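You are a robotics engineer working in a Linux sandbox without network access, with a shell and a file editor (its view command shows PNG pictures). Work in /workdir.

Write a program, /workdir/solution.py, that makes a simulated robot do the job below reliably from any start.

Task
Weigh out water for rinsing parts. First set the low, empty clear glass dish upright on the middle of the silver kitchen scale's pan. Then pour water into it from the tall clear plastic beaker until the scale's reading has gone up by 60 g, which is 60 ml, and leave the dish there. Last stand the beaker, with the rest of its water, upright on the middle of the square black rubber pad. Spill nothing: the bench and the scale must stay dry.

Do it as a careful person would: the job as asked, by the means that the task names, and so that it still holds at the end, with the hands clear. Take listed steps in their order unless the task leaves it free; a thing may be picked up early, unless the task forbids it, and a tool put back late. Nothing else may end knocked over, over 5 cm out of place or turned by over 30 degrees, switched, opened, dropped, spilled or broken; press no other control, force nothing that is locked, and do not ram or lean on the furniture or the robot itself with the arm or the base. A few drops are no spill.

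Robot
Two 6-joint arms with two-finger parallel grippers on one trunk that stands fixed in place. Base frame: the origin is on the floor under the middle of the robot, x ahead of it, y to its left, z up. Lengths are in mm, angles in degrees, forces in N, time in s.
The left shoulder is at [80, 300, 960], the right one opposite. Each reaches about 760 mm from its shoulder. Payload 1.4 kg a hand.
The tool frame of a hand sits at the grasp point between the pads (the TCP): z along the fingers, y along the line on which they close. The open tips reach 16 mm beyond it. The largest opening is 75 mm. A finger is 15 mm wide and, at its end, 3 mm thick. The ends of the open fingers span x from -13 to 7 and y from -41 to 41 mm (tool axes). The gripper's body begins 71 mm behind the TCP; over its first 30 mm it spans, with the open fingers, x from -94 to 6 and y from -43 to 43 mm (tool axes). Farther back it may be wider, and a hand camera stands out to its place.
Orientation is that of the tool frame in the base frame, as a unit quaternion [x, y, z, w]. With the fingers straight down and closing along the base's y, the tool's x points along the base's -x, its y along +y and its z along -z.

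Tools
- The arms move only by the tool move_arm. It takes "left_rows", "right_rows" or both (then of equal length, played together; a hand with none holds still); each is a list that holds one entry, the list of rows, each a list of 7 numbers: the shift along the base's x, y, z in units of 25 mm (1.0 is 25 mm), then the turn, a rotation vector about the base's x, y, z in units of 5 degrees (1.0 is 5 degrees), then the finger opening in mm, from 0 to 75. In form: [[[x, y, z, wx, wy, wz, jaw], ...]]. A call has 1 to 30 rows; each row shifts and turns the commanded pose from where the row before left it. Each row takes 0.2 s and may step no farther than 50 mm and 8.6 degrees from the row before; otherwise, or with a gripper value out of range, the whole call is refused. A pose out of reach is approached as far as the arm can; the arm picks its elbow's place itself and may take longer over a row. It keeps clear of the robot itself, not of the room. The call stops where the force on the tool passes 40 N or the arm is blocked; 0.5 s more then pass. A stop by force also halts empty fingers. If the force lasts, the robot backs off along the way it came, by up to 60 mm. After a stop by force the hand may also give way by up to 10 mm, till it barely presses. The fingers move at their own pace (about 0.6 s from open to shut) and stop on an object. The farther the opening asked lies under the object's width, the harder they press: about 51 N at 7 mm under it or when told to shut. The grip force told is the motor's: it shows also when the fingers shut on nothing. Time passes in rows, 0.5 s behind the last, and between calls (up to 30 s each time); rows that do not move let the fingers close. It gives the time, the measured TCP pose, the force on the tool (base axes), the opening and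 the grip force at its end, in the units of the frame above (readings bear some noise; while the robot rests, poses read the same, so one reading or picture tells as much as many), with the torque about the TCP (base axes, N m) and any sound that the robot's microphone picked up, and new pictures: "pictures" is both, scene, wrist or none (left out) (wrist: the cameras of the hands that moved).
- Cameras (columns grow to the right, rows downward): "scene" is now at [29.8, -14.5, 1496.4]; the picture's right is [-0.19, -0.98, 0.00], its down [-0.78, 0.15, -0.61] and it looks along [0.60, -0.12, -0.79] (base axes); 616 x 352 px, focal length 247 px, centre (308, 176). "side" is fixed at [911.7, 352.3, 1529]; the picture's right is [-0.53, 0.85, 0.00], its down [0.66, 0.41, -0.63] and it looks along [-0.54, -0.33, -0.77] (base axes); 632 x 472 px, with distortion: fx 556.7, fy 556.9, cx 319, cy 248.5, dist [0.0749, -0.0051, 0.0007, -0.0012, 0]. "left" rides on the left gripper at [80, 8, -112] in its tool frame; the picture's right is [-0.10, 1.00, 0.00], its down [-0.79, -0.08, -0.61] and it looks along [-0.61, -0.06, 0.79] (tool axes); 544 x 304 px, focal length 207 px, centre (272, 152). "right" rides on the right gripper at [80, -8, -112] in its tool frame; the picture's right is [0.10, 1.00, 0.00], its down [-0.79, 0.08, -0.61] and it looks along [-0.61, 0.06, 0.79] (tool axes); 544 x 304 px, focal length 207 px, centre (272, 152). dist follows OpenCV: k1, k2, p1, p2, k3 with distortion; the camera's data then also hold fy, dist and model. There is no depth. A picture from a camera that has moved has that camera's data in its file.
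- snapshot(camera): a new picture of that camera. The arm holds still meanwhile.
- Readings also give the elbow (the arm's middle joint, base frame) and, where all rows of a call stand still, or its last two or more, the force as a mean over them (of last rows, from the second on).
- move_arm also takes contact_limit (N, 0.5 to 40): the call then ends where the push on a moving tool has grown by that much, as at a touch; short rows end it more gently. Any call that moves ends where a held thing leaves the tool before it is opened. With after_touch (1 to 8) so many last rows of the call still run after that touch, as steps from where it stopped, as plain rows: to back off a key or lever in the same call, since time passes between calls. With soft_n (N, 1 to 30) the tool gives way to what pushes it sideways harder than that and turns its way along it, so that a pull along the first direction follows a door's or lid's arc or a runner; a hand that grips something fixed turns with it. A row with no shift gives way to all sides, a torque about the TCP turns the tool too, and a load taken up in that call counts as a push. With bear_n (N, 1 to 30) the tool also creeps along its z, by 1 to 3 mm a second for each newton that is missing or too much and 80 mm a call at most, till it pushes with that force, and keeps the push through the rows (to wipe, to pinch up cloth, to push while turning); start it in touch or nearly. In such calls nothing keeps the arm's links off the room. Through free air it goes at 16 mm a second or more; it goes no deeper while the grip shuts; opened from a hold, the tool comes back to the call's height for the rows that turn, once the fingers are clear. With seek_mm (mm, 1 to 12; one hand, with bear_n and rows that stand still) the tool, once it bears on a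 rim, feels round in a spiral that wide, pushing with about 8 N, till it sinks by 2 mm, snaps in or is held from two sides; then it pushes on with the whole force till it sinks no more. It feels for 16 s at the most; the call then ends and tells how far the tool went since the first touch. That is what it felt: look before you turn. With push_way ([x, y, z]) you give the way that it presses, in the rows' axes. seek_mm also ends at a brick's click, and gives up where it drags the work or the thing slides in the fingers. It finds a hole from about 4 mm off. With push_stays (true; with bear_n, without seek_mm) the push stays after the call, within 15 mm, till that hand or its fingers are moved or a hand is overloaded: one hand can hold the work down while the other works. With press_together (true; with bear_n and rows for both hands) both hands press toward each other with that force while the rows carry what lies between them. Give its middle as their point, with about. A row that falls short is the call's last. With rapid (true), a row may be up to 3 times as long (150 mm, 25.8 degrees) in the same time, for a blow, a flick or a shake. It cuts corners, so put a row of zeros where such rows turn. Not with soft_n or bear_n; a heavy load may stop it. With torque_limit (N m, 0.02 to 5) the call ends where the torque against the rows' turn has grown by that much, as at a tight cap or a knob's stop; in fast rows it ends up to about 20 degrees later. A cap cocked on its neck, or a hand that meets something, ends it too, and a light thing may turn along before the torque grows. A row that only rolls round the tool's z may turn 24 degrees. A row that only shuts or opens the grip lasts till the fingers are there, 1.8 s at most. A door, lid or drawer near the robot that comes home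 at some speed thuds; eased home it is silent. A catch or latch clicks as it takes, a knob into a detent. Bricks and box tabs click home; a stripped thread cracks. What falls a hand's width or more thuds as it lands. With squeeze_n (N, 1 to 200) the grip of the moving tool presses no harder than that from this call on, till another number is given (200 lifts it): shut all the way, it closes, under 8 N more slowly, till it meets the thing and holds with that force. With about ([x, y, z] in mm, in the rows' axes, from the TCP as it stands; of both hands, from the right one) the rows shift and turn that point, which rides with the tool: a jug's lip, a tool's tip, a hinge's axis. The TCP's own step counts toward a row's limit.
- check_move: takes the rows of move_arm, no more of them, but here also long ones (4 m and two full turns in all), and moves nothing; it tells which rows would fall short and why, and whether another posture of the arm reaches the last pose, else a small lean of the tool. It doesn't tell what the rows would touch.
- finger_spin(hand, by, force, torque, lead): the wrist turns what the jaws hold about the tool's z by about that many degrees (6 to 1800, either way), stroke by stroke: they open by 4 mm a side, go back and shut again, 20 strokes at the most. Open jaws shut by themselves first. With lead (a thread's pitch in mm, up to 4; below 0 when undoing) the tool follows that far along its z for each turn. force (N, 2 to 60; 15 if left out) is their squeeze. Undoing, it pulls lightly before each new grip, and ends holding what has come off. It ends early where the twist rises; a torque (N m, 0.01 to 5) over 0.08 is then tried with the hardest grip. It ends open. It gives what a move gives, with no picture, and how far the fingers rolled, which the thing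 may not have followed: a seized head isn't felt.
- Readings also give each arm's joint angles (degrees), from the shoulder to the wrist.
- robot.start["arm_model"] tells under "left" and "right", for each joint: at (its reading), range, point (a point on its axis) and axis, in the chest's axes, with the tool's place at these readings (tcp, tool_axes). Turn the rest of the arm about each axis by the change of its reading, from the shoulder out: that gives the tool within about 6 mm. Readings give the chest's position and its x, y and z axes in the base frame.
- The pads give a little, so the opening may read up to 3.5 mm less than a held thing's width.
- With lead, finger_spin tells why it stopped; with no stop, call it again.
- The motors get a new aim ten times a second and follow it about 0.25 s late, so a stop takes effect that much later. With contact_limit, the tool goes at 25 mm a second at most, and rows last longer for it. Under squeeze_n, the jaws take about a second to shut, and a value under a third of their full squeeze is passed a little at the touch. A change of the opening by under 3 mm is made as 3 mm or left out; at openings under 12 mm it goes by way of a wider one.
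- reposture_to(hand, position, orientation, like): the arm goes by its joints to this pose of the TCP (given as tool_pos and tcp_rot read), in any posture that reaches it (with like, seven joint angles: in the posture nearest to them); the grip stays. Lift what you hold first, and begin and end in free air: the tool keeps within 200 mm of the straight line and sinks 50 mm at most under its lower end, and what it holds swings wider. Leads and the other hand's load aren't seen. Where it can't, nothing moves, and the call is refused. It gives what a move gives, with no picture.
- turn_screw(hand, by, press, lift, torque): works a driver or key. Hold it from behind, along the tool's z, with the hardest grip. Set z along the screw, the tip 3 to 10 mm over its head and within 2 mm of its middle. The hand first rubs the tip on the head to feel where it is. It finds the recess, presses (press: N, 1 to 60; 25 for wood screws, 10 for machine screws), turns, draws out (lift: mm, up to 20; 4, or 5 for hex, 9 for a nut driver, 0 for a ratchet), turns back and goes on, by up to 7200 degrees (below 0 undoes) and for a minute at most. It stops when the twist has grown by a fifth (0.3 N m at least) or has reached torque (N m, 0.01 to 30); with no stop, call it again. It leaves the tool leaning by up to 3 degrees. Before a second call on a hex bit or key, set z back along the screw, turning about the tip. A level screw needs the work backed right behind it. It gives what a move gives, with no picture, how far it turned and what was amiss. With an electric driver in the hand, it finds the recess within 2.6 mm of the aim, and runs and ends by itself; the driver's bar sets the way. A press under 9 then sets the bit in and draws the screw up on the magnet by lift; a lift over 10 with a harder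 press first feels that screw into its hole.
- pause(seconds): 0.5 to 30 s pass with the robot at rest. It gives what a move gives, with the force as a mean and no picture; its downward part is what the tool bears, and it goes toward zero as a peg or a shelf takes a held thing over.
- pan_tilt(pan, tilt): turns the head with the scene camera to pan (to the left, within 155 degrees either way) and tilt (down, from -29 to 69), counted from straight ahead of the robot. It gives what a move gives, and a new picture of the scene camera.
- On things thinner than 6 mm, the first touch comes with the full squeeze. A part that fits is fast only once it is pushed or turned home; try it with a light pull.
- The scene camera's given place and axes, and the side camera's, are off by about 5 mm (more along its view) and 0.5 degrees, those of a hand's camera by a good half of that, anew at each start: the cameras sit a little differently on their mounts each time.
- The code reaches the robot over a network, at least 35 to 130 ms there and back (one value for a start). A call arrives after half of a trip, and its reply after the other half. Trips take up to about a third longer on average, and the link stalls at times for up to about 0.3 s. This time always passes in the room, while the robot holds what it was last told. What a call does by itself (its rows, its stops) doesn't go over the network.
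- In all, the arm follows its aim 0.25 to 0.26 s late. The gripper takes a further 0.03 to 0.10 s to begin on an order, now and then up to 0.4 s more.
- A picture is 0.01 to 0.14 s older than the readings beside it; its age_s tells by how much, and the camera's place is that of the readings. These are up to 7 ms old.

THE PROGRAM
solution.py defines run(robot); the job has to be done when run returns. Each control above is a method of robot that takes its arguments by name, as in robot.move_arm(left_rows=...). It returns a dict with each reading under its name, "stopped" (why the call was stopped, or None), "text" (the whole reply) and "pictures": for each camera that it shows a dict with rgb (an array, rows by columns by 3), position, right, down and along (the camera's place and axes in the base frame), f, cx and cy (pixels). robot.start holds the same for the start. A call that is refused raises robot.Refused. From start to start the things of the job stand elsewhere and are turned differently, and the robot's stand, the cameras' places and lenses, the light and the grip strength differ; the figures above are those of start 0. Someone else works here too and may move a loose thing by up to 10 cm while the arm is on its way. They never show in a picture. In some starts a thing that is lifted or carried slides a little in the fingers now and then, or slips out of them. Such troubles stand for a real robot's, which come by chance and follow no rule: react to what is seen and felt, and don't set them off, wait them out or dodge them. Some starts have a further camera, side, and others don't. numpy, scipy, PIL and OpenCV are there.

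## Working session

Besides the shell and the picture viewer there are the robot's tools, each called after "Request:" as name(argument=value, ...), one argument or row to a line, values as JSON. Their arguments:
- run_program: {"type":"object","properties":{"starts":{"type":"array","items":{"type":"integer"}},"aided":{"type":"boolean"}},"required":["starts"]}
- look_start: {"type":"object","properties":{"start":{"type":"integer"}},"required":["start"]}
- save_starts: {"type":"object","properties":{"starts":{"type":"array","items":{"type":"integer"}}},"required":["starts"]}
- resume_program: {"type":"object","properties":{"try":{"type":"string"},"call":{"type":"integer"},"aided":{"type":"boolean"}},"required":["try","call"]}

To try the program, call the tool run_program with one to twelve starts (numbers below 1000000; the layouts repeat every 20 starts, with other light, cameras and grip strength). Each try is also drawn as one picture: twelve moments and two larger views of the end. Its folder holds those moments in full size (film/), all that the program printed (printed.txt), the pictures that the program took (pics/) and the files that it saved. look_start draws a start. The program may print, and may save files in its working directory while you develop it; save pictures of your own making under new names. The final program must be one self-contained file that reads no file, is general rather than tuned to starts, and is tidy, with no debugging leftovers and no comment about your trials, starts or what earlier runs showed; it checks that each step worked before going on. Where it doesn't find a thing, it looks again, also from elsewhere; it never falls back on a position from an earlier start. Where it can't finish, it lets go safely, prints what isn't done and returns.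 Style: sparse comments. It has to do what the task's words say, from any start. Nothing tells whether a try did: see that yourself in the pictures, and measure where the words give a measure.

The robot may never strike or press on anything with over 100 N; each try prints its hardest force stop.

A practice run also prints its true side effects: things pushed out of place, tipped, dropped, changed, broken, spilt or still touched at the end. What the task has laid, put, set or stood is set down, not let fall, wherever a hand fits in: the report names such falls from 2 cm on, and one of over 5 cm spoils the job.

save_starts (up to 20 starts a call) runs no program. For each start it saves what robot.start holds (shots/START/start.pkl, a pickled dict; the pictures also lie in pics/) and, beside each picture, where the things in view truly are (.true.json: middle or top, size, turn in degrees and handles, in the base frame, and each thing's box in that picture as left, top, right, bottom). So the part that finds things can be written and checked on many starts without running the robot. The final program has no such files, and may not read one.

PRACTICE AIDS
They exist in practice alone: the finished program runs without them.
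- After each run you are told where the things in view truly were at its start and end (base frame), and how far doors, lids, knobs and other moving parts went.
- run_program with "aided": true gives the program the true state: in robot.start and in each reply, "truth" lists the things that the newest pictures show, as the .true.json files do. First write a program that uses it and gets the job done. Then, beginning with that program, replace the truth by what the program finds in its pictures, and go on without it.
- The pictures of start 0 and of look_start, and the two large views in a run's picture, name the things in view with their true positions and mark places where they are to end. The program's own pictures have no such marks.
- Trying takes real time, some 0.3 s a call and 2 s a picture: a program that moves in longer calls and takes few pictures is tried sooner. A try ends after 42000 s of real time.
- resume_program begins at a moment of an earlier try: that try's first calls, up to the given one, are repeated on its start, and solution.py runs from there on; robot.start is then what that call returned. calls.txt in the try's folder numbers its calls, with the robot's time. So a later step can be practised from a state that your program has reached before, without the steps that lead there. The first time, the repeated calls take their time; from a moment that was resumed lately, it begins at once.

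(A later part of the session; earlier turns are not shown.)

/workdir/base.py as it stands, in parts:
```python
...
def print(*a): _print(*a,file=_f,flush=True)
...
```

```bash
cd /workdir && python3 sm.py runs/020_start12*; cat pv.py | head -30; cat tl.py
```

```text
== 020_start120 | take dish l 14.0; TROUBLE 34 the left arm stopped: the held thing left the tool; take dish l 12.8; OFF BY dish [0.3 1.7 0. ]; take beaker l 14.0;  ! 96 None ['heard: click']; SLIDE beaker@98 55>74; TROUBLE 162 the scale's reading has dropped; aside [664.5 174.5 797. -45.8]; TROUBLE 195 the scale or the pad has moved; take beaker l 8.5; TROUBLE 237 the scale's reading has dropped; aside [663. 173.9 796. -45.8]; TROUBLE 268 the scale or the pad has moved; take beaker l 8.5; TROUBLE 307 the scale's reading has dropped; aside [662.9 173. 795. -45.9]; take beaker l 8.5; SLIDE beaker@352 52>77; TROUBLE 363 the scale's reading has dropped; aside [658.9 177.1 800. -45.9]; TROUBLE 390 the scale or the pad has moved; take beaker l 8.5; NONE beaker spot@409 0.29; TROUBLE 409 the beaker is not where it was; take beaker l 8.5; NONE beaker spot@415 0.30; TROUBLE 415 the beaker is not where it was; take beaker l 8.5; NONE beaker spot@421 0.29; TROUBLE 421 the beaker is not where it was; take beaker l 8.5; NONE beaker spot@427 0.28; TROUBLE 427 the beaker is not where it was; take beaker l 8.5; NONE beaker spot@433 0.31; TROUBLE 433 the beaker is not where it was; take beaker l 8.5; NONE beaker spot@439 0.28; TROUBLE 439 the beaker is not where it was; take beaker l 8.5; NONE beaker spot@445 0.30; TROUBLE 445 the beaker is not where it was; take beaker l 8.5; NONE beaker spot@451 0.27; TROUBLE 451 the beaker is not where it was; take beaker l 8.5; NONE beaker spot@457 0.28; TROUBLE 457 the beaker is not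 where it was; take beaker l 8.5; NONE beaker spot@463 0.28; TROUBLE 463 the beaker is not where it was; take beaker l 8.5; NONE beaker spot@469 0.27; TROUBLE 469 the beaker is not where it was; take beaker l 8.5; NONE beaker spot@475 0.28; TROUBLE 475 the beaker is not where it was; TROUBLE 490 the scale or the pad has moved; UNDONE ['0 g are poured instead of 60 g', 'the beaker is not on the middle of the pad'] | pulses 0 0 | min {'sure': 0.61, 'spot': 0.27, 'held': 0.36}
== 020_start121 | take dish l 14.0; OFF BY dish [ 4.7 -4.6 0. ]; take beaker l 13.8; NONE beaker spot@58 0.34; TROUBLE 58 the beaker is not where it was; take beaker l 13.8; NONE beaker spot@66 0.34; TROUBLE 66 the beaker is not where it was; take dish l 14.0; OFF BY dish [ 5.5 -6.5 0. ]; take beaker l 13.8; NONE beaker spot@109 0.33; TROUBLE 109 the beaker is not where it was; take beaker l 13.8; NONE beaker spot@115 0.35; TROUBLE 115 the beaker is not where it was; take dish l 14.0; TROUBLE 128 the left arm stopped: the held thing left the tool; take dish l 14.0; OFF BY dish [ 0.6 -1. 0. ]; take beaker l 13.8; NONE beaker spot@175 0.33; TROUBLE 175 the beaker is not where it was; take beaker l 13.8; NONE beaker spot@183 0.35; TROUBLE 183 the beaker is not where it was; take beaker l 13.8; NONE beaker spot@189 0.35; TROUBLE 189 the beaker is not where it was; take beaker l 13.8; NONE beaker spot@195 0.33; TROUBLE 195 the beaker is not where it was; take beaker l 13.8; NONE beaker spot@203 0.34; TROUBLE 203 the beaker is not where it was; take beaker l 13.8; NONE beaker spot@211 0.34; TROUBLE 211 the beaker is not where it was; take beaker l 13.8; OFF BY beaker [ 2.5 -3. 0. ]; OFF BY dish [ 0.6 -1.1 0. ]; OFF BY beaker [ 1.9 -3.4 0. ]; UNDONE [] | pulses 0 0 22 56 58 60 60 | min {'sure': 0.47, 'spot':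 0.33, 'held': 0.35}
== 020_start122 | take dish r 13.8; OFF BY dish [1.6 2. 0. ]; take beaker r 14.0; take beaker l 13.6; OFF BY beaker [1.6 0.9 0. ]; OFF BY dish [1.7 1.3 0. ]; OFF BY beaker [3.1 2.5 0. ]; UNDONE [] | pulses 0 0 25 52 56 61 61 | min {'sure': 0.68, 'spot': 0.46, 'held': 0.45}
== 020_start123 | take dish l 13.4; OFF BY dish [ 2.8 -1.4 0. ]; take beaker l 14.0; OFF BY beaker [0.5 0.6 0. ]; OFF BY dish [ 2.8 -2. 0. ]; OFF BY beaker [ 2. -0.3 0. ]; UNDONE [] | pulses 0 0 23 53 58 61 61 | min {'sure': 0.71, 'spot': 0.47, 'held': 0.36}
== 020_start124 | take dish r 14.0; OFF BY dish [ 2.6 -2.5 0. ]; take beaker l 13.8; HELDERR@161 [13.5 -6.9 -4.5]; HELDERR@163 [10.3 -8.4 -3.9]; OFF BY beaker [ 2.5 -2. 0. ]; OFF BY dish [ 1.7 -2. 0. ]; OFF BY beaker [ 4.4 -1.4 0. ]; UNDONE [] | pulses 0 0 18 51 56 60 60 | min {'sure': 0.69, 'spot': 0.41, 'held': 0.26}
== 020_start125 | take dish l 13.4; OFF BY dish [-7. 4.7 0. ]; take beaker l 14.0; OFF BY beaker [5.5 1. 0. ]; OFF BY dish [-5.1 3.1 0. ]; OFF BY beaker [ 4.9 -0.4 0. ]; UNDONE [] | pulses 0 0 23 53 57 61 61 | min {'sure': 0.7, 'spot': 0.44, 'held': 0.37}
== 020_start126 | take dish l 13.6; OFF BY dish [ 1.2 -0.6 0. ]; take beaker l 14.0; OFF BY beaker [ 2.5 -2.6 0. ]; OFF BY dish [ 1.3 -1. 0. ]; OFF BY beaker [ 3. -2.6 0. ]; UNDONE [] | pulses 0 0 24 52 57 61 61 | min {'sure': 0.66, 'spot': 0.4, 'held': 0.37}
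== 020_start127 | take dish l 13.6; OFF BY dish [-1.2 -0.6 0. ]; take beaker l 14.0; OFF BY beaker [-1.9 -1. 0. ]; OFF BY dish [ 0. -1.3 0. ]; OFF BY beaker [-2.3 -0.5 0. ]; UNDONE [] | pulses 0 0 24 52 57 61 61 | min {'sure': 0.73, 'spot': 0.46, 'held': 0.4}
== 020_start128 | take dish l 10.3; OFF BY dish [2.7 0.3 0. ]; take beaker l 14.0; OFF BY beaker [0.5 0.9 0. ]; OFF BY dish [-0.6 0.9 0. ]; OFF BY beaker [0.9 0.9 0. ]; UNDONE [] | pulses 0 0 25 51 57 61 61 | min {'sure': 0.72, 'spot': 0.45, 'held': 0.39}
== 020_start129 | take dish l 13.4; OFF BY dish [-1.4 0.3 0. ]; take beaker l 14.0; OFF BY beaker [-2.6 2. 0. ]; OFF BY dish [-0.8 -0.8 0. ]; OFF BY beaker [-1.7 2.5 0. ]; UNDONE [] | pulses 0 0 24 53 59 59 | min {'sure': 0.65, 'spot': 0.52, 'held': 0.45}
# pv.py run ncols scale tag[:i] ... -> v/a.png
import sys,pickle,cv2,numpy as np
st,log=pickle.load(open(sys.argv[1]+'/log.pkl','rb')); nc=int(sys.argv[2]); sc=float(sys.argv[3]); ims=[]
pics=[(i+1,t,n,p) for i,(t,_,_,r) in enumerate(log) for n,p in r.get('pictures',{}).items()]
for a in sys.argv[4:]:
    crop=None
    if '@' in a: a,c=a.split('@'); crop=list(map(int,c.split(',')))
    for i,t,n,p in pics:
        if a==t or a==str(i):
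            im=cv2.cvtColor(p['rgb'],cv2.COLOR_RGB2BGR); k=sc
            if n in('left','right'): im=im[::-1,::-1]
            if crop: im=im[crop[1]:crop[3],crop[0]:crop[2]]; k=sc*544/im.shape[1]
            im=cv2.resize(im,None,fx=k,fy=k,interpolation=cv2.INTER_CUBIC); cv2.putText(im,f'{i} {t} {n}',(5,15),0,0.5,(0,255,255),1); ims.append(im)
h=max(i.shape[0] for i in ims); w=max(i.shape[1] for i in ims)
ims=[np.pad(i,((0,h-i.shape[0]),(0,w-i.shape[1]),(0,0))) for i in ims]
while len(ims)%nc: ims.append(ims[0]*0)
cv2.imwrite('v/a.png',np.vstack([np.hstack(ims[i:i+nc]) for i in range(0,len(ims),nc)]))
# tl.py run first last side name : truth timeline
import pickle,sys
st,log=pickle.load(open(sys.argv[1]+'/log.pkl','rb')); a,b=int(sys.argv[2]),int(sys.argv[3]); s=sys.argv[4]
for i,(t,n,kw,r) in enumerate(log):
    if a<=i+1<=b:
        x=[(x['centre'],x['tilt']) for x in r.get('truth',[]) if any(k in x['name'] for k in sys.argv[5:])]
        rows=kw.get('left_rows',kw.get('right_rows',[[]]))[0]
        print(i+1,t[:10],n[:5],'L' if 'left_rows' in kw else 'R' if 'right_rows' in kw else '',len(rows),*([r['clock'],r[s+'_tool_pos'],r[s+'_ft_force'],r[s+'_gripper_width'],r[s+'_grasp_force']] if 'clock' in r else []),x)
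```

```bash
cd /workdir && sed -n 1,90p runs/020_start120/dbg.txt | cut -c1-200
```

```text
beaker 14 sure 0.70 [ 492.5 -226.   760. ] err [-2.9  0.6 -0.5] tilt 0
dish 16 sure 0.78 [639.5 -80.  760. ] err [-1.1 -1.   0. ] tilt 0
take dish left 14.0 [  0.  -43.5  52. ] 56 -33
dish 19 spot 0.63 [643.  -78.5 760. ] err [2.9 0.4 0. ] tilt 0
dish 22 spot 0.68 [642.5 -78.5 760. ] err [2.3 0.1 0. ] tilt 0
dish 25 spot 0.71 [639. -79. 760.] err [-1.5  0.   0. ] tilt 0
dish 29 spot 0.56 [643.5 -80.5 760. ] err [ 2.2 -1.2  0. ] tilt 0
dish 31 held 0.51 0 [  0.  -45.5  52. ] w 5.6 off [ 1.5 -2.6  3.7] [643.  -79.6 763.4] err [ 1.5 -0.2  1.4] tilt 3
dish 33 held 0.59 0 [ -2.  -42.5  53. ] w 5.6 off [ 1.2 -1.3 -1.3] [642.5 -81.7 793.6] err [ 2.1 -3.3  1.6] tilt 3
   ! 34 stopped in row 5 (left hand): the held thing left the tool; the commanded pose is now the measured one ['stopped in row 5 (left hand): the held thing left the tool; the commanded pose is now t
TROUBLE 34 the left arm stopped: stopped in row 5 (left hand): the held thing left the tool; the commanded pose is now the measured one
beaker 47 sure 0.69 [ 493.5 -227.   760. ] err [-1.8  2.1 -0.5] tilt 0
dish 49 sure 0.72 [660.  -40.  770.4] err [1.2 4.5 1.4] tilt 14
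take dish left 12.8 [ 0.  43.5 52. ] 61 -12
dish 52 spot 0.65 [656.  -35.5 771. ] err [-3.   8.8  2. ] tilt 14
dish 55 spot 0.63 [656.  -35.5 770.9] err [-2.9  8.2  1.9] tilt 14
dish 58 spot 0.73 [658.5 -34.  771.1] err [-0.4  9.7  2.1] tilt 14
dish 60 spot 0.52 [657.  -35.  770.9] err [-1.6  8.3  1.9] tilt 14
dish 62 held 0.55 0 [ 4.  42.5 50. ] w 6.8 off [ 1.3 -0.1 -0.9] [655.9 -40.5 772.2] err [ 0.4 -1.3  1.2] tilt 12
dish 65 held 0.62 0 [ 2.  41.5 52. ] w 6.8 off [-0.4 -1.5  1.3] [656.4 -33.7 795.3] err [ 1.6 -3.2  0.3] tilt 1
dish 67 held 0.56 0 [ 2.  43.5 50. ] w 6.8 off [-0.4 -0.2  1.1] [636.1  77.7 799.4] err [ 1.3 -1.9  1.4] tilt 1
dish 71 held 0.58 0 [ 4.  42.5 50. ] w 6.8 off [ 0.8 -0.1 -0.7] [637.   81.1 789.4] err [ 0.3 -0.6  1.4] tilt 1
dish 78 spot 0.69 [638.2  81.2 778. ] err [-1.7 -0.3  0. ] tilt 0
OFF BY dish [0.3 1.7 0. ]
take beaker left 14.0 [ 0.  0. 53.] 62 -51
beaker 80 spot 0.58 [ 496.5 -226.   760. ] err [ 0.9  1.3 -0.5] tilt 0
beaker 83 spot 0.57 [ 495.5 -225.5  760. ] err [-0.2  1.8 -0.5] tilt 0
beaker 86 spot 0.50 [ 494.  -225.5  760. ] err [-1.9  1.8 -0.5] tilt 0
beaker 88 spot 0.56 [ 495.5 -226.5  760. ] err [-0.2  0.7 -0.5] tilt 0
beaker 90 held 0.46 0 [-2. -1. 54.] w 60.8 off [ 0.4 -0.5  1.6] [ 496.7 -226.6  760.3] err [ 1.   0.5 -0.2] tilt 0
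beaker 93 held 0.43 0 [-2.  0. 56.] w 60.8 off [-1.3 -0.4 -0.7] [ 494.3 -227.   793. ] err [-0.3 -0.9 -0.5] tilt 1
beaker 95 held 0.52 0 [-4.  2. 55.] w 60.8 off [1.8 1.3 1.5] [ 513.2 -109.   798.5] err [ 1.6 -1.1 -1. ] tilt 0
   ! 96 None ['heard: click']
beaker 98 held 0.53 0 [-4. -1. 74.] w 61.6 off [ 0.8 -1.6  4.6] [529.1  11.9 781.8] err [-1.7 -1.1  1.3] tilt 1
beaker 101 held 0.56 0 [-4. -2. 75.] w 61.6 off [ 1.6 -1.6  3.7] [528.6  10.3 798.8] err [-0.1 -0.5  1.3] tilt 1
beaker 103 held 0.52 0 [-4. -1. 75.] w 61.6 off [-0.1  0.5  1.5] [526.2 150.6 797.8] err [-0.5  0.7  0.3] tilt 1
beaker 106 held 0.57 0 [-4.  0. 75.] w 61.6 off [ 0.6 -0.4  1.6] [664.1 173.5 797.7] err [-0.7  0.6  0.2] tilt 1
WEIGH 0 volume 185
beaker 140 held 0.55 0 [-4. -1. 76.] w 61.6 off [-1.8 -0.4 -7.5] [659.4 161.2 811.6] err [-0.8 -1.5  0.1] tilt 30
dish 140 spot 0.44 [640.2  84.2 778. ] err [-2.   0.5  0. ] tilt 0
WEIGH 0 volume 126
beaker 152 held 0.48 0 [ 0. -2. 77.] w 61.6 off [ 3.5 -1.5 10.7] [659.1 150.7 843.9] err [-3.2  1.9  2.4] tilt 53
dish 152 spot 0.64 [640.2  85.2 778. ] err [-2.1  1.4  0. ] tilt 0
TROUBLE 162 the scale's reading has dropped
aside [664.5 174.5 797.  -45.8]
beaker 168 held 0.53 0 [-8.  0. 75.] w 61.6 off [-2.5  0.7 -2.6] [665.6 168.1 795.4] err [-1.7  1.3 -0.1] tilt 4
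beaker 171 held 0.39 0 [-8.  0. 76.] w 61.6 off [ 0.4 -0.9  1. ] [700.5 219.1 796.1] err [-1.8 -1.7 -0.4] tilt 4
beaker 176 held 0.47 0 [-8. -1. 74.] w 61.6 off [ 0.2  0.9 -0.6] [700.4 221.9 773.5] err [-1.9  2.2  0. ] tilt 4
beaker 193 sure 0.65 [703. 219. 760.] err [-1.7  1.8 -0.5] tilt 0
TROUBLE 195 the scale or the pad has moved
beaker 207 sure 0.65 [702.5 217.  760. ] err [-0.8  0.8 -0.5] tilt 0
dish 209 sure 0.71 [639.5  80.5 778. ] err [-0.1 -0.9  0. ] tilt 0
take beaker left 8.5 [ 0.  0. 53.] 62 -7
beaker 211 spot 0.66 [701. 217. 760.] err [-2.6  0.8 -0.5] tilt 0
beaker 214 spot 0.40 [701.5 216.5 760. ] err [-2.1  0.2 -0.5] tilt 0
beaker 218 spot 0.40 [702.  218.5 760. ] err [-1.6  2.2 -0.5] tilt 0
beaker 223 spot 0.50 [704.  218.5 760. ] err [ 0.4  2.2 -0.5] tilt 0
beaker 225 held 0.44 0 [-4. -1. 52.] w 60.8 off [ 0.  -0.1 -1.2] [706.1 218.9 759.9] err [ 2.5  2.5 -0.6] tilt 1
beaker 228 held 0.42 0 [-4. -2. 53.] w 60.8 off [-1.7  3.5 -2.8] [704.4 223.6 792.3] err [ 3.9  1.4 -0.2] tilt 1
beaker 231 held 0.40 0 [-2.  0. 53.] w 60.8 off [-0.3 -0.4 -0.3] [662.6 173.6 795.7] err [-0.1 -1.5 -1.8] tilt 1
TROUBLE 237 the scale's reading has dropped
aside [663.  173.9 796.  -45.8]
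beaker 241 held 0.40 0 [ 0. -1. 54.] w 60.8 off [-0.9 -0.3 -2. ] [661.3 175.8 793. ] err [-1.1  1.8 -3.5] tilt 1
beaker 243 held 0.39 0 [ 0. -2. 51.] w 60.8 off [-0.3  1.8  0.6] [699.9 222.9 799.7] err [-2.4  1.1  0.2] tilt 2
beaker 249 held 0.38 0 [ 0.  0. 51.] w 60.8 off [-0.7 -2.9 -1.2] [699.  215.1 770.8] err [-3.2  2.3  0.3] tilt 2
beaker 266 sure 0.67 [700.  203.5 760. ] err [-1.8  0.6 -0.5] tilt 0
TROUBLE 268 the scale or the pad has moved
beaker 280 sure 0.67 [699.5 202.  760. ] err [-0.9  0.1 -0.5] tilt 0
dish 282 sure 0.71 [638.5  79.  778. ] err [-0.2 -0.9  0. ] tilt 0
take beaker left 8.5 [ 0.  0. 53.] 62 -9
beaker 284 spot 0.68 [699.5 202.5 760. ] err [-1.3  0.6 -0.5] tilt 0
beaker 287 spot 0.44 [702. 203. 760.] err [ 1.2  1.1 -0.5] tilt 0
beaker 291 spot 0.48 [698. 204. 760.] err [-2.8  2.1 -0.5] tilt 0
beaker 294 spot 0.49 [698.5 202.  760. ] err [-2.1  0.3 -0.5] tilt 0
beaker 296 held 0.46 0 [-2.  0. 54.] w 60.8 off [ 0.8 -1.1  1.1] [700.8 202.6 760.1] err [ 0.3 -0.9 -0.4] tilt 1
beaker 298 held 0.42 0 [ 0.  0. 55.] w 60.8 off [ 1.5 -2.3 -1.3] [699.5 201.7 793.7] err [-1.1 -1.8  1.2] tilt 1
beaker 301 held 0.43 0 [ 2.  1. 56.] w 60.8 off [-1.4  1.1 -2.1] [661.4 174.1 793. ] err [-2.5  4.6 -1.5] tilt 1
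TROUBLE 307 the scale's reading has dropped
aside [662.9 173.  795.  -45.9]
beaker 312 held 0.40 0 [ 2. -1. 56.] w 60.8 off [ 3.1 -1.9  2.4] [667.6 172.5 798.4] err [-2.6  2.1 -3.1] tilt 0
beaker 315 held 0.46 0 [-2.  1. 53.] w 60.8 off [-0.8  2.7 -3.4] [701.3 202.1 795.7] err [0.1 1.7 0.2] tilt 1
beaker 318 held 0.37 0 [-2.  1. 54.] w 60.8 off [-0.1  0.1 -1.5] [698.3 202.  769.6] err [0.2 1.6 0.1] tilt 1
beaker 335 sure 0.67 [695.  199.5 760. ] err [-2.4  0.5 -0.5] tilt 0
dish 337 sure 0.70 [636.5  79.5 778. ] err [-2.1  0.3  0. ] tilt 0
take beaker left 8.5 [ 0.  0. 53.] 62 -9
beaker 339 spot 0.68 [696.5 200.  760. ] err [-1.3  0.9 -0.5] tilt 0
beaker 342 spot 0.47 [696. 199. 760.] err [-1.8 -0.1 -0.5] tilt 0
beaker 345 spot 0.48 [694.5 199.  760. ] err [-3.2 -0.  -0.5] tilt 0
beaker 348 spot 0.49 [694.  199.5 760. ] err [-3.6  0.7 -0.5] tilt 0
beaker 350 held 0.39 0 [-4.  0. 52.] w 60.8 off [-1.4  0.  -2. ] [697.  198.5 759. ] err [-0.6 -0.3 -1.5] tilt 0
```

View /workdir/runs/020_start120/film.png

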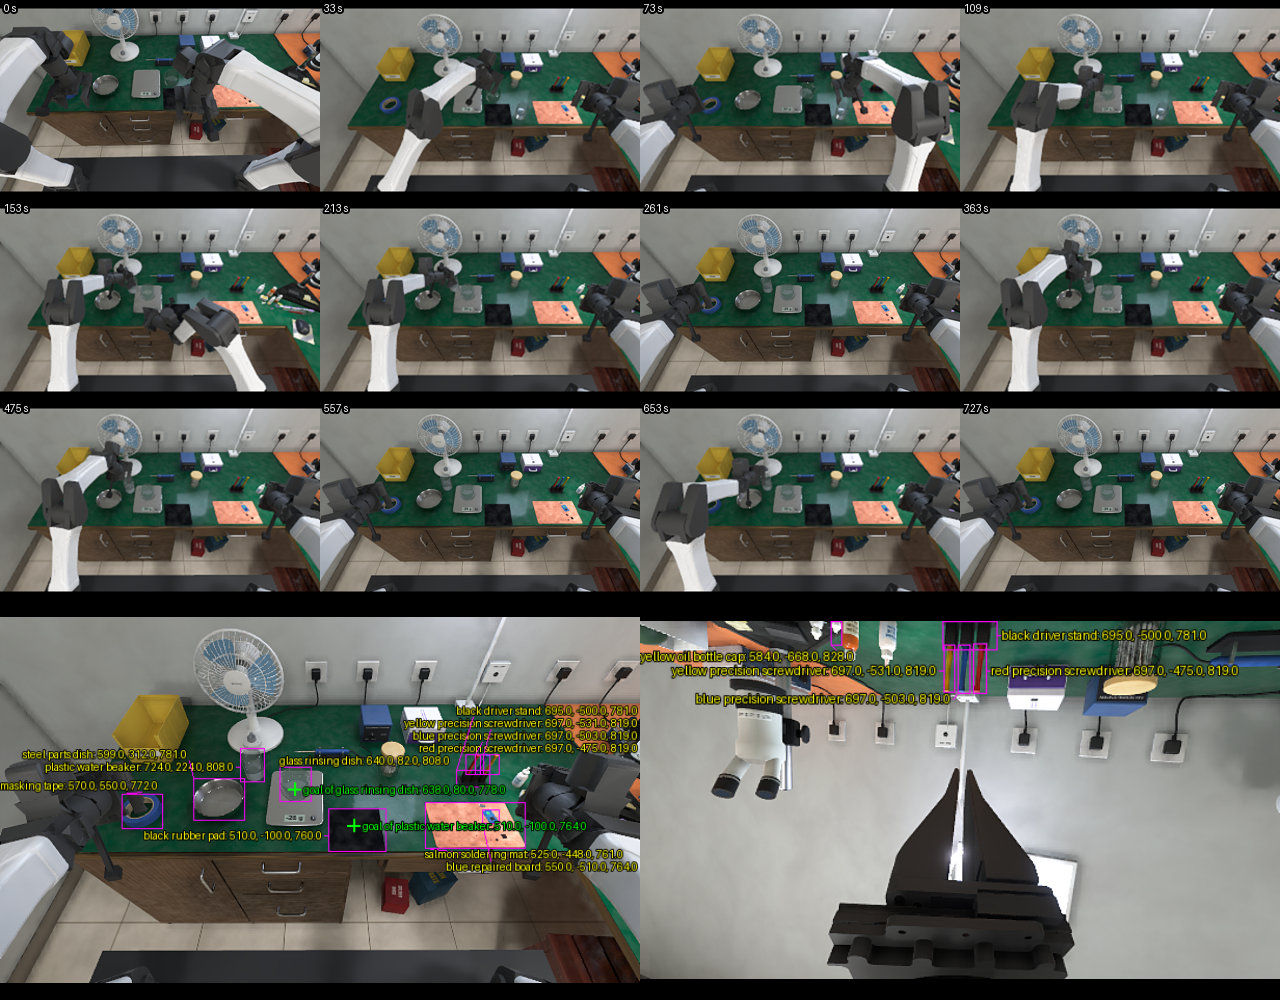

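```bash
cd /workdir && python3 tl.py runs/020_start120 106 164 left beaker | cut -c1-170 | awk '{ $NF=""; print }' | cut -c1-120 | head -70; python3 - <<'P'
import pickle
st,log=pickle.load(open('/workdir/runs/020_start120/log.pkl','rb'))
print([(i+1,t) for i,(t,n,k,r) in enumerate(log) if n=='snapshot' and 'reading' in t])
P
```

```text
106 check_hold snaps 0 [([665.0, 173.0, 845.0], 
107 move_ R 25 151.0 [663.3, 180.8, 874.5] [-3.4, -0.8, -0.6] 61.6 28.3 [([665.0, 173.0, 845.0], 
108 move_ R 5 152.6 [663.3, 180.8, 874.5] [-3.3, -0.6, -0.5] 61.6 28.2 [([665.0, 173.0, 845.0], 
109 dose readi pause 0 153.8 [663.3, 180.9, 874.4] [-3.9, -0.3, 0.1] 61.6 28.5 [([665.0, 173.0, 845.0], 
110 dose readi snaps 0 [([665.0, 173.0, 845.0], 
111 dose readi pause 0 155.1 [663.3, 180.9, 874.4] [-4.1, -0.1, 0.5] 61.6 28.2 [([665.0, 173.0, 845.0], 
112 dose readi snaps 0 [([665.0, 173.0, 845.0], 
113 dose readi pause 0 156.6 [663.1, 181.0, 874.3] [-3.5, -0.8, -0.4] 61.6 28.5 [([665.0, 174.0, 845.0], 
114 dose readi snaps 0 [([665.0, 174.0, 845.0], 
115 dose readi pause 0 157.9 [663.2, 181.0, 874.2] [-2.9, -0.6, -0.8] 61.6 28.4 [([665.0, 174.0, 845.0], 
116 dose readi snaps 0 [([665.0, 174.0, 845.0], 
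117 dose readi pause 0 159.4 [663.2, 181.1, 874.2] [-3.7, -0.7, 0.4] 61.6 28.1 [([665.0, 174.0, 845.0], 
118 dose readi snaps 0 [([665.0, 174.0, 845.0], 
119 dose readi move_ R 3 160.8 [663.2, 181.1, 874.1] [-3.4, 0.1, 0.0] 61.6 28.2 [([666.0, 174.0, 845.0], 
120 dose readi move_ R 2 161.8 [663.2, 181.2, 874.1] [-2.7, -1.2, 0.6] 61.6 28.3 [([666.0, 174.0, 844.0], 
121 dose readi move_ R 5 163.4 [663.2, 181.2, 874.0] [-2.6, 0.1, 0.2] 61.6 29.1 [([666.0, 174.0, 844.0], 
122 dose readi pause 0 164.6 [663.2, 181.2, 874.0] [-2.3, -0.2, -0.9] 61.6 28.6 [([666.0, 174.0, 844.0], 
123 dose readi snaps 0 [([666.0, 174.0, 844.0], 
124 dose readi pause 0 166.0 [663.2, 181.3, 873.9] [-3.4, -0.5, -1.0] 61.6 28.5 [([666.0, 174.0, 844.0], 
125 dose readi snaps 0 [([666.0, 174.0, 844.0], 
126 dose readi pause 0 167.4 [663.2, 181.3, 873.8] [-3.5, -0.4, 0.1] 61.6 28.3 [([666.0, 174.0, 844.0], 
127 dose readi snaps 0 [([666.0, 174.0, 844.0], 
128 dose readi pause 0 168.8 [663.2, 181.4, 873.8] [-2.8, -0.8, 0.3] 61.6 28.4 [([666.0, 174.0, 844.0], 
129 dose readi snaps 0 [([666.0, 174.0, 844.0], 
130 dose readi pause 0 170.2 [663.2, 181.4, 873.5] [-3.2, -0.8, -0.6] 61.6 28.5 [([666.0, 174.0, 844.0], 
131 dose readi snaps 0 [([666.0, 174.0, 844.0], 
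132 dose readi move_ R 3 171.6 [663.2, 181.3, 873.5] [-3.7, 0.7, 0.3] 61.6 28.8 [([666.0, 174.0, 844.0], 
133 dose readi move_ R 8 173.8 [663.3, 181.5, 873.4] [-2.2, -1.2, -0.8] 61.6 28.3 [([666.0, 174.0, 844.0], 
134 dose readi move_ R 5 175.4 [663.2, 181.5, 873.3] [-1.8, 0.1, 0.1] 61.6 28.8 [([666.0, 174.0, 844.0], 
135 dose readi pause 0 176.6 [663.2, 181.5, 873.3] [-2.0, -0.8, 0.2] 61.6 28.0 [([666.0, 174.0, 844.0], 
136 dose readi snaps 0 [([666.0, 174.0, 844.0], 
137 dose readi pause 0 178.0 [663.2, 181.6, 873.2] [-2.4, 0.4, -0.9] 61.6 28.5 [([666.0, 174.0, 844.0], 
138 dose readi snaps 0 [([666.0, 174.0, 844.0], 
139 dose move_ L 9 180.6 [652.8, 150.9, 886.0] [1.0, 0.6, -3.4] 61.6 28.3 [([658.0, 161.0, 859.0], 
140 dose check snaps 0 [([658.0, 161.0, 859.0], 
141 dose move_ L 1 182.1 [651.3, 150.3, 884.9] [-1.5, 1.1, -3.8] 61.6 28.1 [([657.0, 161.0, 858.0], 
142 dose move_ L 1 182.9 [655.9, 149.8, 896.3] [-6.2, 1.6, -3.9] 61.6 28.2 [([661.0, 160.0, 869.0], 
143 dose move_ L 1 183.7 [654.2, 151.9, 892.9] [-0.9, 0.3, -1.6] 61.6 27.9 [([660.0, 161.0, 867.0], 
144 dose move_ L 1 184.4 [653.3, 149.8, 894.9] [-2.3, 1.3, -3.8] 61.6 28.4 [([659.0, 161.0, 868.0], 
145 dose move_ L 1 185.2 [655.2, 152.3, 895.2] [-3.8, 0.6, -0.4] 61.6 28.5 [([660.0, 160.0, 869.0], 
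146 dose move_ L 18 189.4 [656.2, 150.8, 893.9] [5.3, -1.3, -2.0] 61.6 27.8 [([661.0, 159.0, 868.0], 
147 dose readi pause 0 190.6 [656.2, 151.0, 893.9] [4.7, -2.4, -1.6] 61.6 28.4 [([661.0, 159.0, 868.0], 
148 dose readi snaps 0 [([661.0, 159.0, 868.0], 
149 dose readi pause 0 192.0 [656.2, 151.1, 893.9] [5.4, -1.7, -0.6] 61.6 28.7 [([661.0, 159.0, 868.0], 
150 dose readi snaps 0 [([661.0, 159.0, 868.0], 
151 dose move_ L 7 194.2 [652.1, 127.5, 907.5] [-5.4, 2.8, -0.8] 61.6 28.4 [([660.0, 147.0, 889.0], 
152 dose check snaps 0 [([660.0, 147.0, 889.0], 
153 dose move_ L 1 195.7 [652.4, 126.0, 901.1] [-10.7, 5.8, -1.6] 61.6 28.2 [([660.0, 146.0, 883.0], 
154 dose move_ L 1 196.5 [652.1, 125.5, 897.7] [5.0, -1.2, 0.7] 61.6 28.3 [([660.0, 145.0, 879.0], 
155 dose move_ L 1 197.2 [650.9, 128.0, 894.4] [1.4, -1.0, 0.3] 61.6 28.9 [([658.0, 145.0, 876.0], 
156 dose move_ L 1 198.0 [650.5, 126.1, 894.3] [-6.3, 3.4, -1.4] 61.6 27.7 [([658.0, 146.0, 877.0], 
157 dose move_ L 1 198.8 [651.9, 128.3, 895.6] [-6.5, 2.8, -1.4] 61.6 28.3 [([658.0, 145.0, 877.0], 
158 dose move_ L 12 201.8 [653.2, 127.4, 895.0] [-0.8, -0.5, -5.1] 61.6 27.5 [([662.0, 142.0, 875.0], 
159 dose readi pause 0 203.0 [653.3, 127.5, 895.1] [0.0, 0.5, -3.1] 61.6 27.0 [([662.0, 142.0, 875.0], 
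160 dose readi snaps 0 [([662.0, 142.0, 875.0], 
161 dose readi pause 0 204.4 [653.3, 127.5, 895.3] [0.3, -0.2, -3.7] 61.6 27.2 [([662.0, 142.0, 875.0], 
162 dose readi snaps 0 [([662.0, 142.0, 875.0], 
163 dose move_ L 12 207.8 [667.0, 176.7, 882.6] [0.7, -0.8, -1.0] 61.6 27.8 [([672.0, 166.0, 853.0], 
164 move_ R 3 208.9 [667.0, 176.4, 881.7] [-4.0, 0.3, -0.1] 61.6 27.9 [([672.0, 166.0, 853.0], 
[(110, 'dose reading'), (112, 'dose reading'), (114, 'dose reading'), (116, 'dose reading'), (118, 'dose reading'), (123, 'dose reading'), (125, 'dose reading'), (127, 'dose reading'), (129, 'dose reading'), (131, 'dose reading'), (136, 'dose reading'), (138, 'dose reading'), (148, 'dose reading'), (150, 'dose reading'), (160, 'dose reading'), (162, 'dose reading'), (235, 'dose reading'), (237, 'dose reading'), (305, 'dose reading'), (307, 'dose reading'), (361, 'dose reading'), (363, 'dose reading')]
```

```bash
cd /workdir && python3 pv.py runs/020_start120 2 1.0 110 123 136 160 235 305
```

```text
(no output)
```

View /workdir/v/a.png

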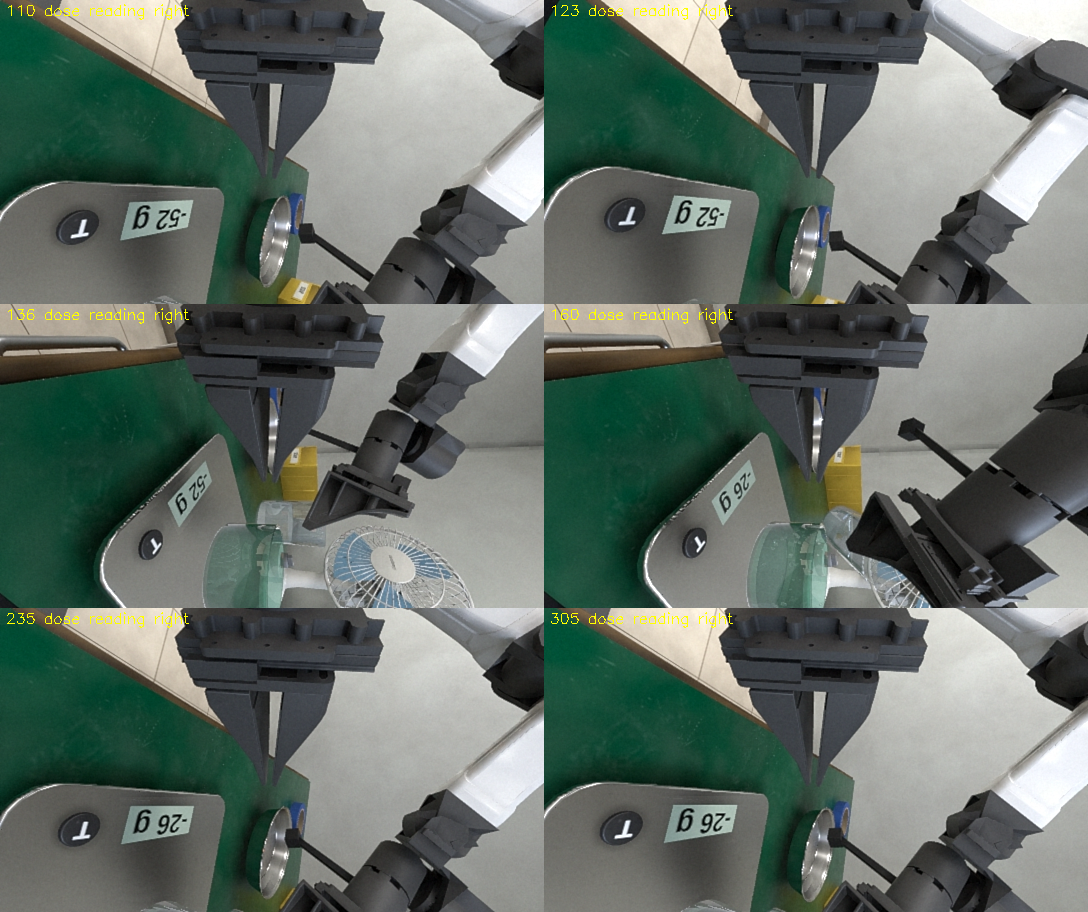

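```bash
cd /workdir && python3 tl.py runs/020_start120 94 101 left beaker tare | cut -c1-200; python3 - <<'P'
import pickle
st,log=pickle.load(open('/workdir/runs/020_start120/log.pkl','rb'))
last={}
for i,(t,n,k,r) in enumerate(log):
    for x in r.get('truth',[]):
        if x['name'] in('steel parts dish',):
            c=x.get('centre')
            if last.get(x['name'])!=c: print(i+1,t,n,c,x.get('size'),r.get('left_tool_pos')); last[x['name']]=c
P
python3 pv.py runs/020_start120 2 1.0 195 268 409 408 407 406 405;  cp v/a.png v/b.png; python3 pv.py runs/020_start121 2 1.0 55 56 57 58 
```

```text
1  move_arm [590.0, 320.0, 781.0] [150.0, 146.0, 42.0] [399.7, 409.0, 1011.7]
180  move_arm [591.0, 319.0, 781.0] [150.0, 146.0, 42.0] [625.0, 230.5, 828.2]
219 take move_arm [593.0, 319.0, 781.0] [150.0, 146.0, 42.0] [702.5, 222.6, 807.5]
220 take move_arm [595.0, 319.0, 781.0] [150.0, 146.0, 42.0] [705.5, 219.9, 812.3]
221 take move_arm [594.0, 320.0, 781.0] [150.0, 146.0, 42.0] [704.3, 221.4, 811.3]
224 take move_arm [595.0, 320.0, 781.0] [150.0, 146.0, 42.0] [705.2, 221.7, 811.9]
245  move_arm [594.0, 320.0, 781.0] [150.0, 146.0, 42.0] [702.9, 222.8, 827.3]
246  move_arm [593.0, 318.0, 785.0] [150.0, 146.0, 42.0] [702.3, 218.3, 824.5]
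247  move_arm [592.0, 317.0, 787.0] [150.0, 146.0, 42.0] [702.3, 221.1, 822.3]
248  move_arm [591.0, 316.0, 789.0] [150.0, 146.0, 42.0] [702.1, 218.1, 821.1]
250  move_arm [588.0, 309.0, 797.0] [150.0, 146.0, 42.0] [700.9, 211.5, 811.1]
252  move_arm [585.0, 307.0, 799.0] [150.0, 146.0, 42.0] [699.3, 210.4, 805.5]
253  move_arm [599.0, 313.0, 781.0] [150.0, 146.0, 42.0] [643.2, 224.8, 807.6]
322  move_arm [598.0, 313.0, 781.0] [150.0, 146.0, 42.0] [633.5, 217.4, 809.8]
375  move_arm [599.0, 312.0, 781.0] [150.0, 146.0, 42.0] [646.9, 235.3, 833.5]Traceback (most recent call last):
  File "/workdir/tl.py", line 6, in <module>
    x=[(x['centre'],x['tilt']) for x in r.get('truth',[]) if any(k in x['name'] for k in sys.argv[5:])]
                    ~^^^^^^^^
KeyError: 'tilt'
```

View /workdir/v/b.png

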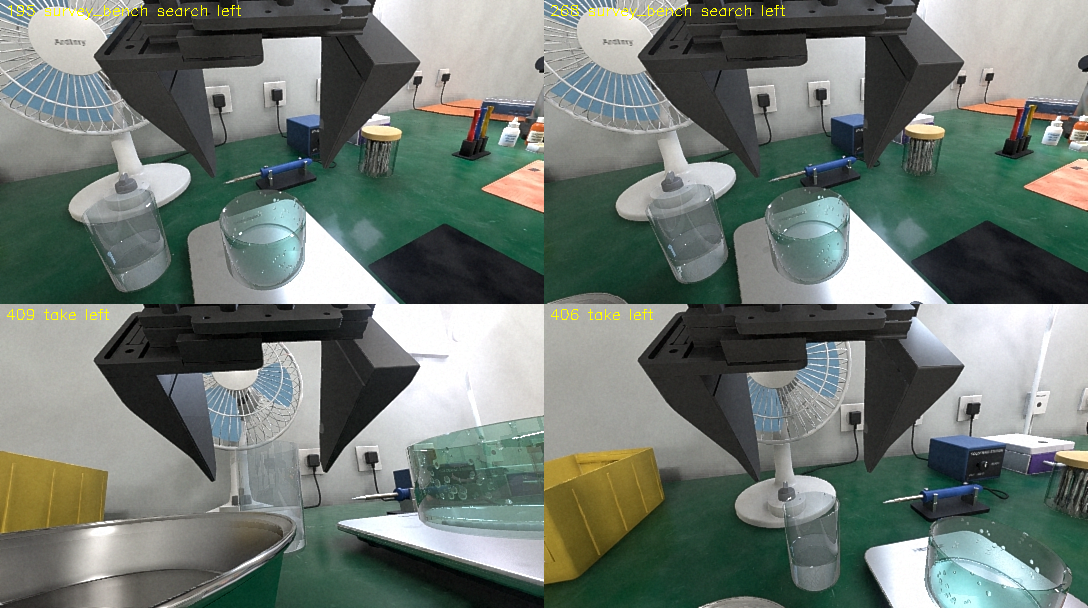

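View /workdir/v/a.png

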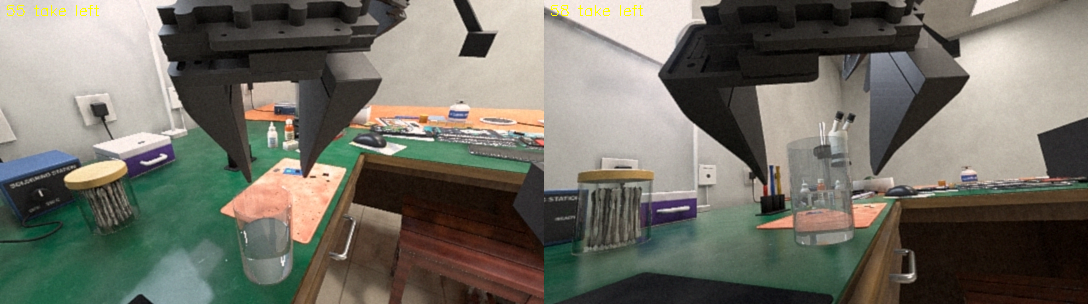

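```bash
cd /workdir && ls runs | wc -l; ls runs | tr '\n' ' '; cat > slides.py <<'P'
import pickle,glob,numpy as np,sys
from scipy.spatial.transform import Rotation as Ro
for run in sorted(glob.glob(sys.argv[1])):
    try: st,log=pickle.load(open(run+'/log.pkl','rb'))
    except Exception: continue
    ev=[];grips={'b':0,'d':0}; last={}
    for i,(t,n,k,r) in enumerate(log):
        if 'left_gripper_width' not in r: continue
        for s in('left','right'):
            w=r[s+'_gripper_width']; f=r[s+'_grasp_force']
            name={True:'plastic water beaker',False:'glass rinsing dish'}[w>40]
            held=f>8 and (1.5<w<16 or 52<w<68)
            x=[x for x in r.get('truth',[]) if x['name']==name]
            if 'left the tool' in r['text'] and f'({s} hand)' in r['text']: ev.append(f'OUT@{i+1} t={r["clock"]:.0f} tcpz={r[s+"_tool_pos"][2]:.0f}')
            if not held: last.pop(s,0); continue
            if not x: continue
            c=np.array(x[0]['centre']); R=Ro.from_quat(r[s+'_tcp_rot']).as_matrix()
            rel=R.T@(c-r[s+'_tool_pos'])
            if s not in last: grips['b' if w>40 else 'd']+=1
            elif np.linalg.norm(rel-last[s][0])>9: ev.append(f'{name.split()[-1]}@{i+1} t={r["clock"]:.0f} d={np.linalg.norm(rel-last[s][0]):.0f} z {last[s][1][2]:.0f}>{c[2]:.0f} xy {c[:2]} tilt {x[0]["tilt"]} ingrip {r["clock"]-last[s][2]:.0f}s')
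            last[s]=(rel,c,last[s][2] if s in last else r['clock'])
    if ev: print(run[5:],grips,ev)
P
python3 slides.py 'runs/0[012]*'
```

```text
67
002_start0 003_start0 003_start1 003_start3 004_start10 004_start13 004_start16 004_start17 004_start2 004_start4 004_start7 004_start8 005_start18 006_start18 007_start18 008_start18 009_start18 010_start18 011_start18 012_start0 012_start17 012_start2 012_start7 013_start2 013_start5 013_start7 014_start1 014_start2 014_start3 014_start4 014_start6 014_start9 015_start2 016_start1 016_start3 016_start4 016_start6 017_start108 017_start109 017_start110 017_start111 017_start112 017_start113 017_start114 017_start115 017_start116 017_start117 017_start118 017_start119 018_start108 018_start109 018_start112 018_start113 018_start119 019_start108 019_start113 019_start2 020_start120 020_start121 020_start122 020_start123 020_start124 020_start125 020_start126 020_start127 020_start128 020_start129 Traceback (most recent call last):
  File "/workdir/slides.py", line 7, in <module>
    for i,(t,n,k,r) in enumerate(log):
          ^^^^^^^^^
ValueError: too many values to unpack (expected 4)
```

```bash
cd /workdir && sed -i 's/for i,(t,n,k,r) in enumerate(log):/for i,e in enumerate(log):\n        r=e[-1]\n        if not isinstance(r,dict): continue/' slides.py && time python3 slides.py 'runs/0[12]*'
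```

```text
012_start17 {'b': 1, 'd': 2} ['beaker@87 t=120 d=13 z 843>849 xy [579. 202.] tilt 1 ingrip 10s', 'beaker@135 t=179 d=15 z 867>855 xy [710. 221.] tilt 2 ingrip 69s']
012_start2 {'b': 2, 'd': 1} ['beaker@83 t=128 d=26 z 840>827 xy [660. 165.] tilt 2 ingrip 10s', 'beaker@131 t=185 d=10 z 865>828 xy [670. 165.] tilt 3 ingrip 68s']
013_start2 {'b': 4, 'd': 1} ['beaker@128 t=177 d=33 z 808>844 xy [622. -61.] tilt 2 ingrip 3s']
015_start2 {'b': 2, 'd': 4} ['OUT@33 t=48 tcpz=870', 'OUT@64 t=95 tcpz=857', 'OUT@96 t=144 tcpz=856']
016_start1 {'b': 1, 'd': 1} ['beaker@136 t=163 d=12 z 874>852 xy [623. 217.] tilt 2 ingrip 75s']
016_start3 {'b': 1, 'd': 1} ['beaker@135 t=163 d=12 z 876>852 xy [667. 222.] tilt 1 ingrip 78s']
016_start4 {'b': 1, 'd': 1} ['beaker@113 t=140 d=10 z 877>845 xy [617. 167.] tilt 0 ingrip 64s']
017_start110 {'b': 2, 'd': 1} ['beaker@81 t=107 d=11 z 846>858 xy [661. 159.] tilt 29 ingrip 28s', 'beaker@129 t=157 d=20 z 873>852 xy [670. 168.] tilt 4 ingrip 78s']
017_start113 {'b': 3, 'd': 1} ['beaker@148 t=187 d=11 z 877>844 xy [677. 166.] tilt 11 ingrip 68s']
017_start114 {'b': 1, 'd': 1} ['beaker@110 t=142 d=11 z 879>844 xy [596. 273.] tilt 1 ingrip 64s']
017_start115 {'b': 1, 'd': 2} ['dish@42 t=54 d=12 z 822>812 xy [643. -19.] tilt 0 ingrip 12s']
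017_start116 {'b': 2, 'd': 1} ['dish@33 t=48 d=10 z 824>823 xy [634. 128.] tilt 0 ingrip 9s']
017_start117 {'b': 1, 'd': 2} ['dish@34 t=46 d=9 z 820>827 xy [556. -55.] tilt 1 ingrip 5s', 'beaker@153 t=182 d=16 z 873>852 xy [710. 218.] tilt 1 ingrip 72s']
017_start119 {'b': 2, 'd': 1} ['beaker@140 t=167 d=14 z 875>851 xy [627. 216.] tilt 11 ingrip 87s']
018_start108 {'b': 0, 'd': 1} ['OUT@37 t=52 tcpz=863']
018_start112 {'b': 1, 'd': 2} ['beaker@174 t=198 d=9 z 876>854 xy [649. 270.] tilt 1 ingrip 84s']
018_start119 {'b': 1, 'd': 1} ['beaker@137 t=164 d=15 z 875>852 xy [618. 220.] tilt 3 ingrip 86s']
019_start108 {'b': 1, 'd': 3} ['OUT@34 t=50 tcpz=857', 'OUT@67 t=100 tcpz=860']
019_start113 {'b': 3, 'd': 1} ['beaker@171 t=210 d=13 z 880>855 xy [670. 172.] tilt 2 ingrip 88s']
019_start2 {'b': 2, 'd': 1} ['beaker@175 t=222 d=9 z 872>849 xy [667. 166.] tilt 3 ingrip 87s']
020_start120 {'b': 4, 'd': 2} ['OUT@34 t=50 tcpz=863', 'beaker@96 t=136 d=21 z 847>828 xy [531.  13.] tilt 1 ingrip 9s', 'beaker@351 t=490 d=31 z 808>813 xy [706. 200.] tilt 7 ingrip 3s']
020_start121 {'b': 1, 'd': 4} ['OUT@128 t=167 tcpz=869', 'beaker@304 t=394 d=10 z 874>850 xy [612. 216.] tilt 1 ingrip 86s']
020_start123 {'b': 1, 'd': 1} ['beaker@145 t=175 d=12 z 871>851 xy [668. 217.] tilt 1 ingrip 90s']
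020_start124 {'b': 1, 'd': 1} ['beaker@147 t=178 d=11 z 875>846 xy [617. 169.] tilt 8 ingrip 91s']
real	0m2.506s
user	0m1.255s
sys	0m0.783s
```

```bash
cd /workdir && grep -l . runs/01[3-9]*/dbg.txt | while read f; do python3 sm.py $(dirname $f) | grep -o -E '^== [^ ]*|SLIDE [a-z]*@[0-9]* [0-9>]*' | tr '\n' ' ' | grep SLIDE; done; python3 tl.py runs/013_start2 124 131 right beaker | cut -c1-150;  python3 tl.py runs/012_start2 79 86 left beaker | cut -c1-150; python3 tl.py runs/020_start120 349 356 left beaker | cut -c1-150; python3 tl.py runs/020_start120 94 101 left beaker | cut -c1-150
```

```text
== 017_start109 SLIDE beaker@130 51>59 
124 beaker rea move_ L 7 171.3 [397.4, -416.3, 1006.8] [2.6, -0.1, 1.3] 75.0 0.0 [([620.0, -64.0, 808.0], 0)]
125 beaker gri snaps  0 [([620.0, -64.0, 808.0], 0)]
126 beaker gri move_ L 3 174.2 [397.3, -416.3, 1006.7] [1.9, -0.2, 1.3] 75.0 0.1 [([620.0, -63.0, 808.0], 0)]
127 beaker hel snaps  0 [([620.0, -63.0, 808.0], 0)]
128 beaker hel move_ L 10 177.2 [397.2, -416.3, 1006.5] [2.7, 0.3, 0.2] 75.0 0.0 [([622.0, -61.0, 844.0], 2)]
129 beaker hel move_ L 1 178.1 [397.1, -416.3, 1006.5] [1.9, -0.4, 1.1] 75.0 0.1 [([623.0, -64.0, 851.0], 1)]
130 beaker hel snaps  0 [([623.0, -64.0, 851.0], 1)]
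131 beaker hel move_ L 4 179.9 [397.3, -416.1, 1006.1] [1.6, -0.9, 0.0] 75.0 0.0 [([621.0, -66.0, 879.0], 1)]
79 beaker shu snaps  0 [([622.0, -62.0, 808.0], 0)]
80 beaker shu move_ L 5 119.8 [623.0, -63.8, 860.0] [6.6, -4.1, -1.9] 62.0 16.0 [([623.0, -62.0, 836.0], 1)]
81 beaker shu move_ L 1 120.7 [618.8, -64.1, 864.8] [10.2, -7.1, -4.2] 62.0 15.8 [([619.0, -61.0, 840.0], 0)]
82 beaker hel snaps  0 [([619.0, -61.0, 840.0], 0)]
83 beaker hel move_ L 29 127.5 [653.6, 170.2, 876.4] [-9.4, -0.5, 0.1] 62.3 17.6 [([660.0, 165.0, 827.0], 2)]
84 beaker hel snaps  0 [([660.0, 165.0, 827.0], 2)]
85 beaker hel move_ R 25 133.9 [654.0, 170.5, 876.7] [-5.5, -0.3, 0.1] 62.3 17.6 [([661.0, 165.0, 827.0], 2)]
86 beaker hel move_ R 5 135.6 [654.0, 170.6, 876.8] [-6.4, 0.6, -0.8] 62.3 17.6 [([661.0, 165.0, 827.0], 2)]
349 take move_ L 3 487.2 [697.1, 204.2, 809.9] [-0.2, 0.3, 2.1] 60.8 30.7 [([699.0, 202.0, 808.0], 0)]
350 take check snaps  0 [([699.0, 202.0, 808.0], 0)]
351  move_ L 6 489.9 [698.7, 202.8, 845.2] [0.1, 0.4, -2.5] 61.6 27.3 [([706.0, 200.0, 813.0], 7)]
352 check_hold snaps  0 [([706.0, 200.0, 813.0], 7)]
353  move_ L 4 491.6 [698.7, 202.3, 869.9] [3.1, 0.5, -4.2] 61.6 27.8 [([706.0, 200.0, 837.0], 7)]
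354 check_hold snaps  0 [([706.0, 200.0, 837.0], 7)]
355  move_ L 7 494.0 [661.1, 185.5, 882.5] [-12.0, -0.5, 0.8] 61.6 27.2 [([666.0, 173.0, 850.0], 8)]
356  move_ L 1 494.9 [659.0, 185.7, 878.6] [5.3, -0.4, -0.5] 61.6 27.3 [([664.0, 175.0, 845.0], 7)]
94  move_ L 8 132.0 [514.0, -103.1, 853.4] [5.3, -5.1, -4.1] 60.8 30.5 [([512.0, -108.0, 847.0], 0)]
95 check_hold snaps  0 [([512.0, -108.0, 847.0], 0)]
96  move_ L 9 135.5 [529.8, 17.0, 855.4] [0.8, -1.6, -4.0] 61.6 28.1 [([531.0, 13.0, 828.0], 1)]
97  move_ L 1 136.3 [528.1, 15.1, 855.1] [2.9, -0.3, 0.8] 61.6 28.1 [([531.0, 13.0, 828.0], 1)]
98 check_hold snaps  0 [([531.0, 13.0, 828.0], 1)]
99  move_ L 2 137.6 [524.7, 14.9, 866.0] [-0.2, 0.8, -5.7] 61.6 28.2 [([527.0, 13.0, 838.0], 2)]
100  move_ L 1 138.4 [527.4, 12.9, 873.3] [2.4, -1.6, -2.8] 61.6 28.8 [([529.0, 11.0, 845.0], 1)]
101 check_hold snaps  0 [([529.0, 11.0, 845.0], 1)]
```

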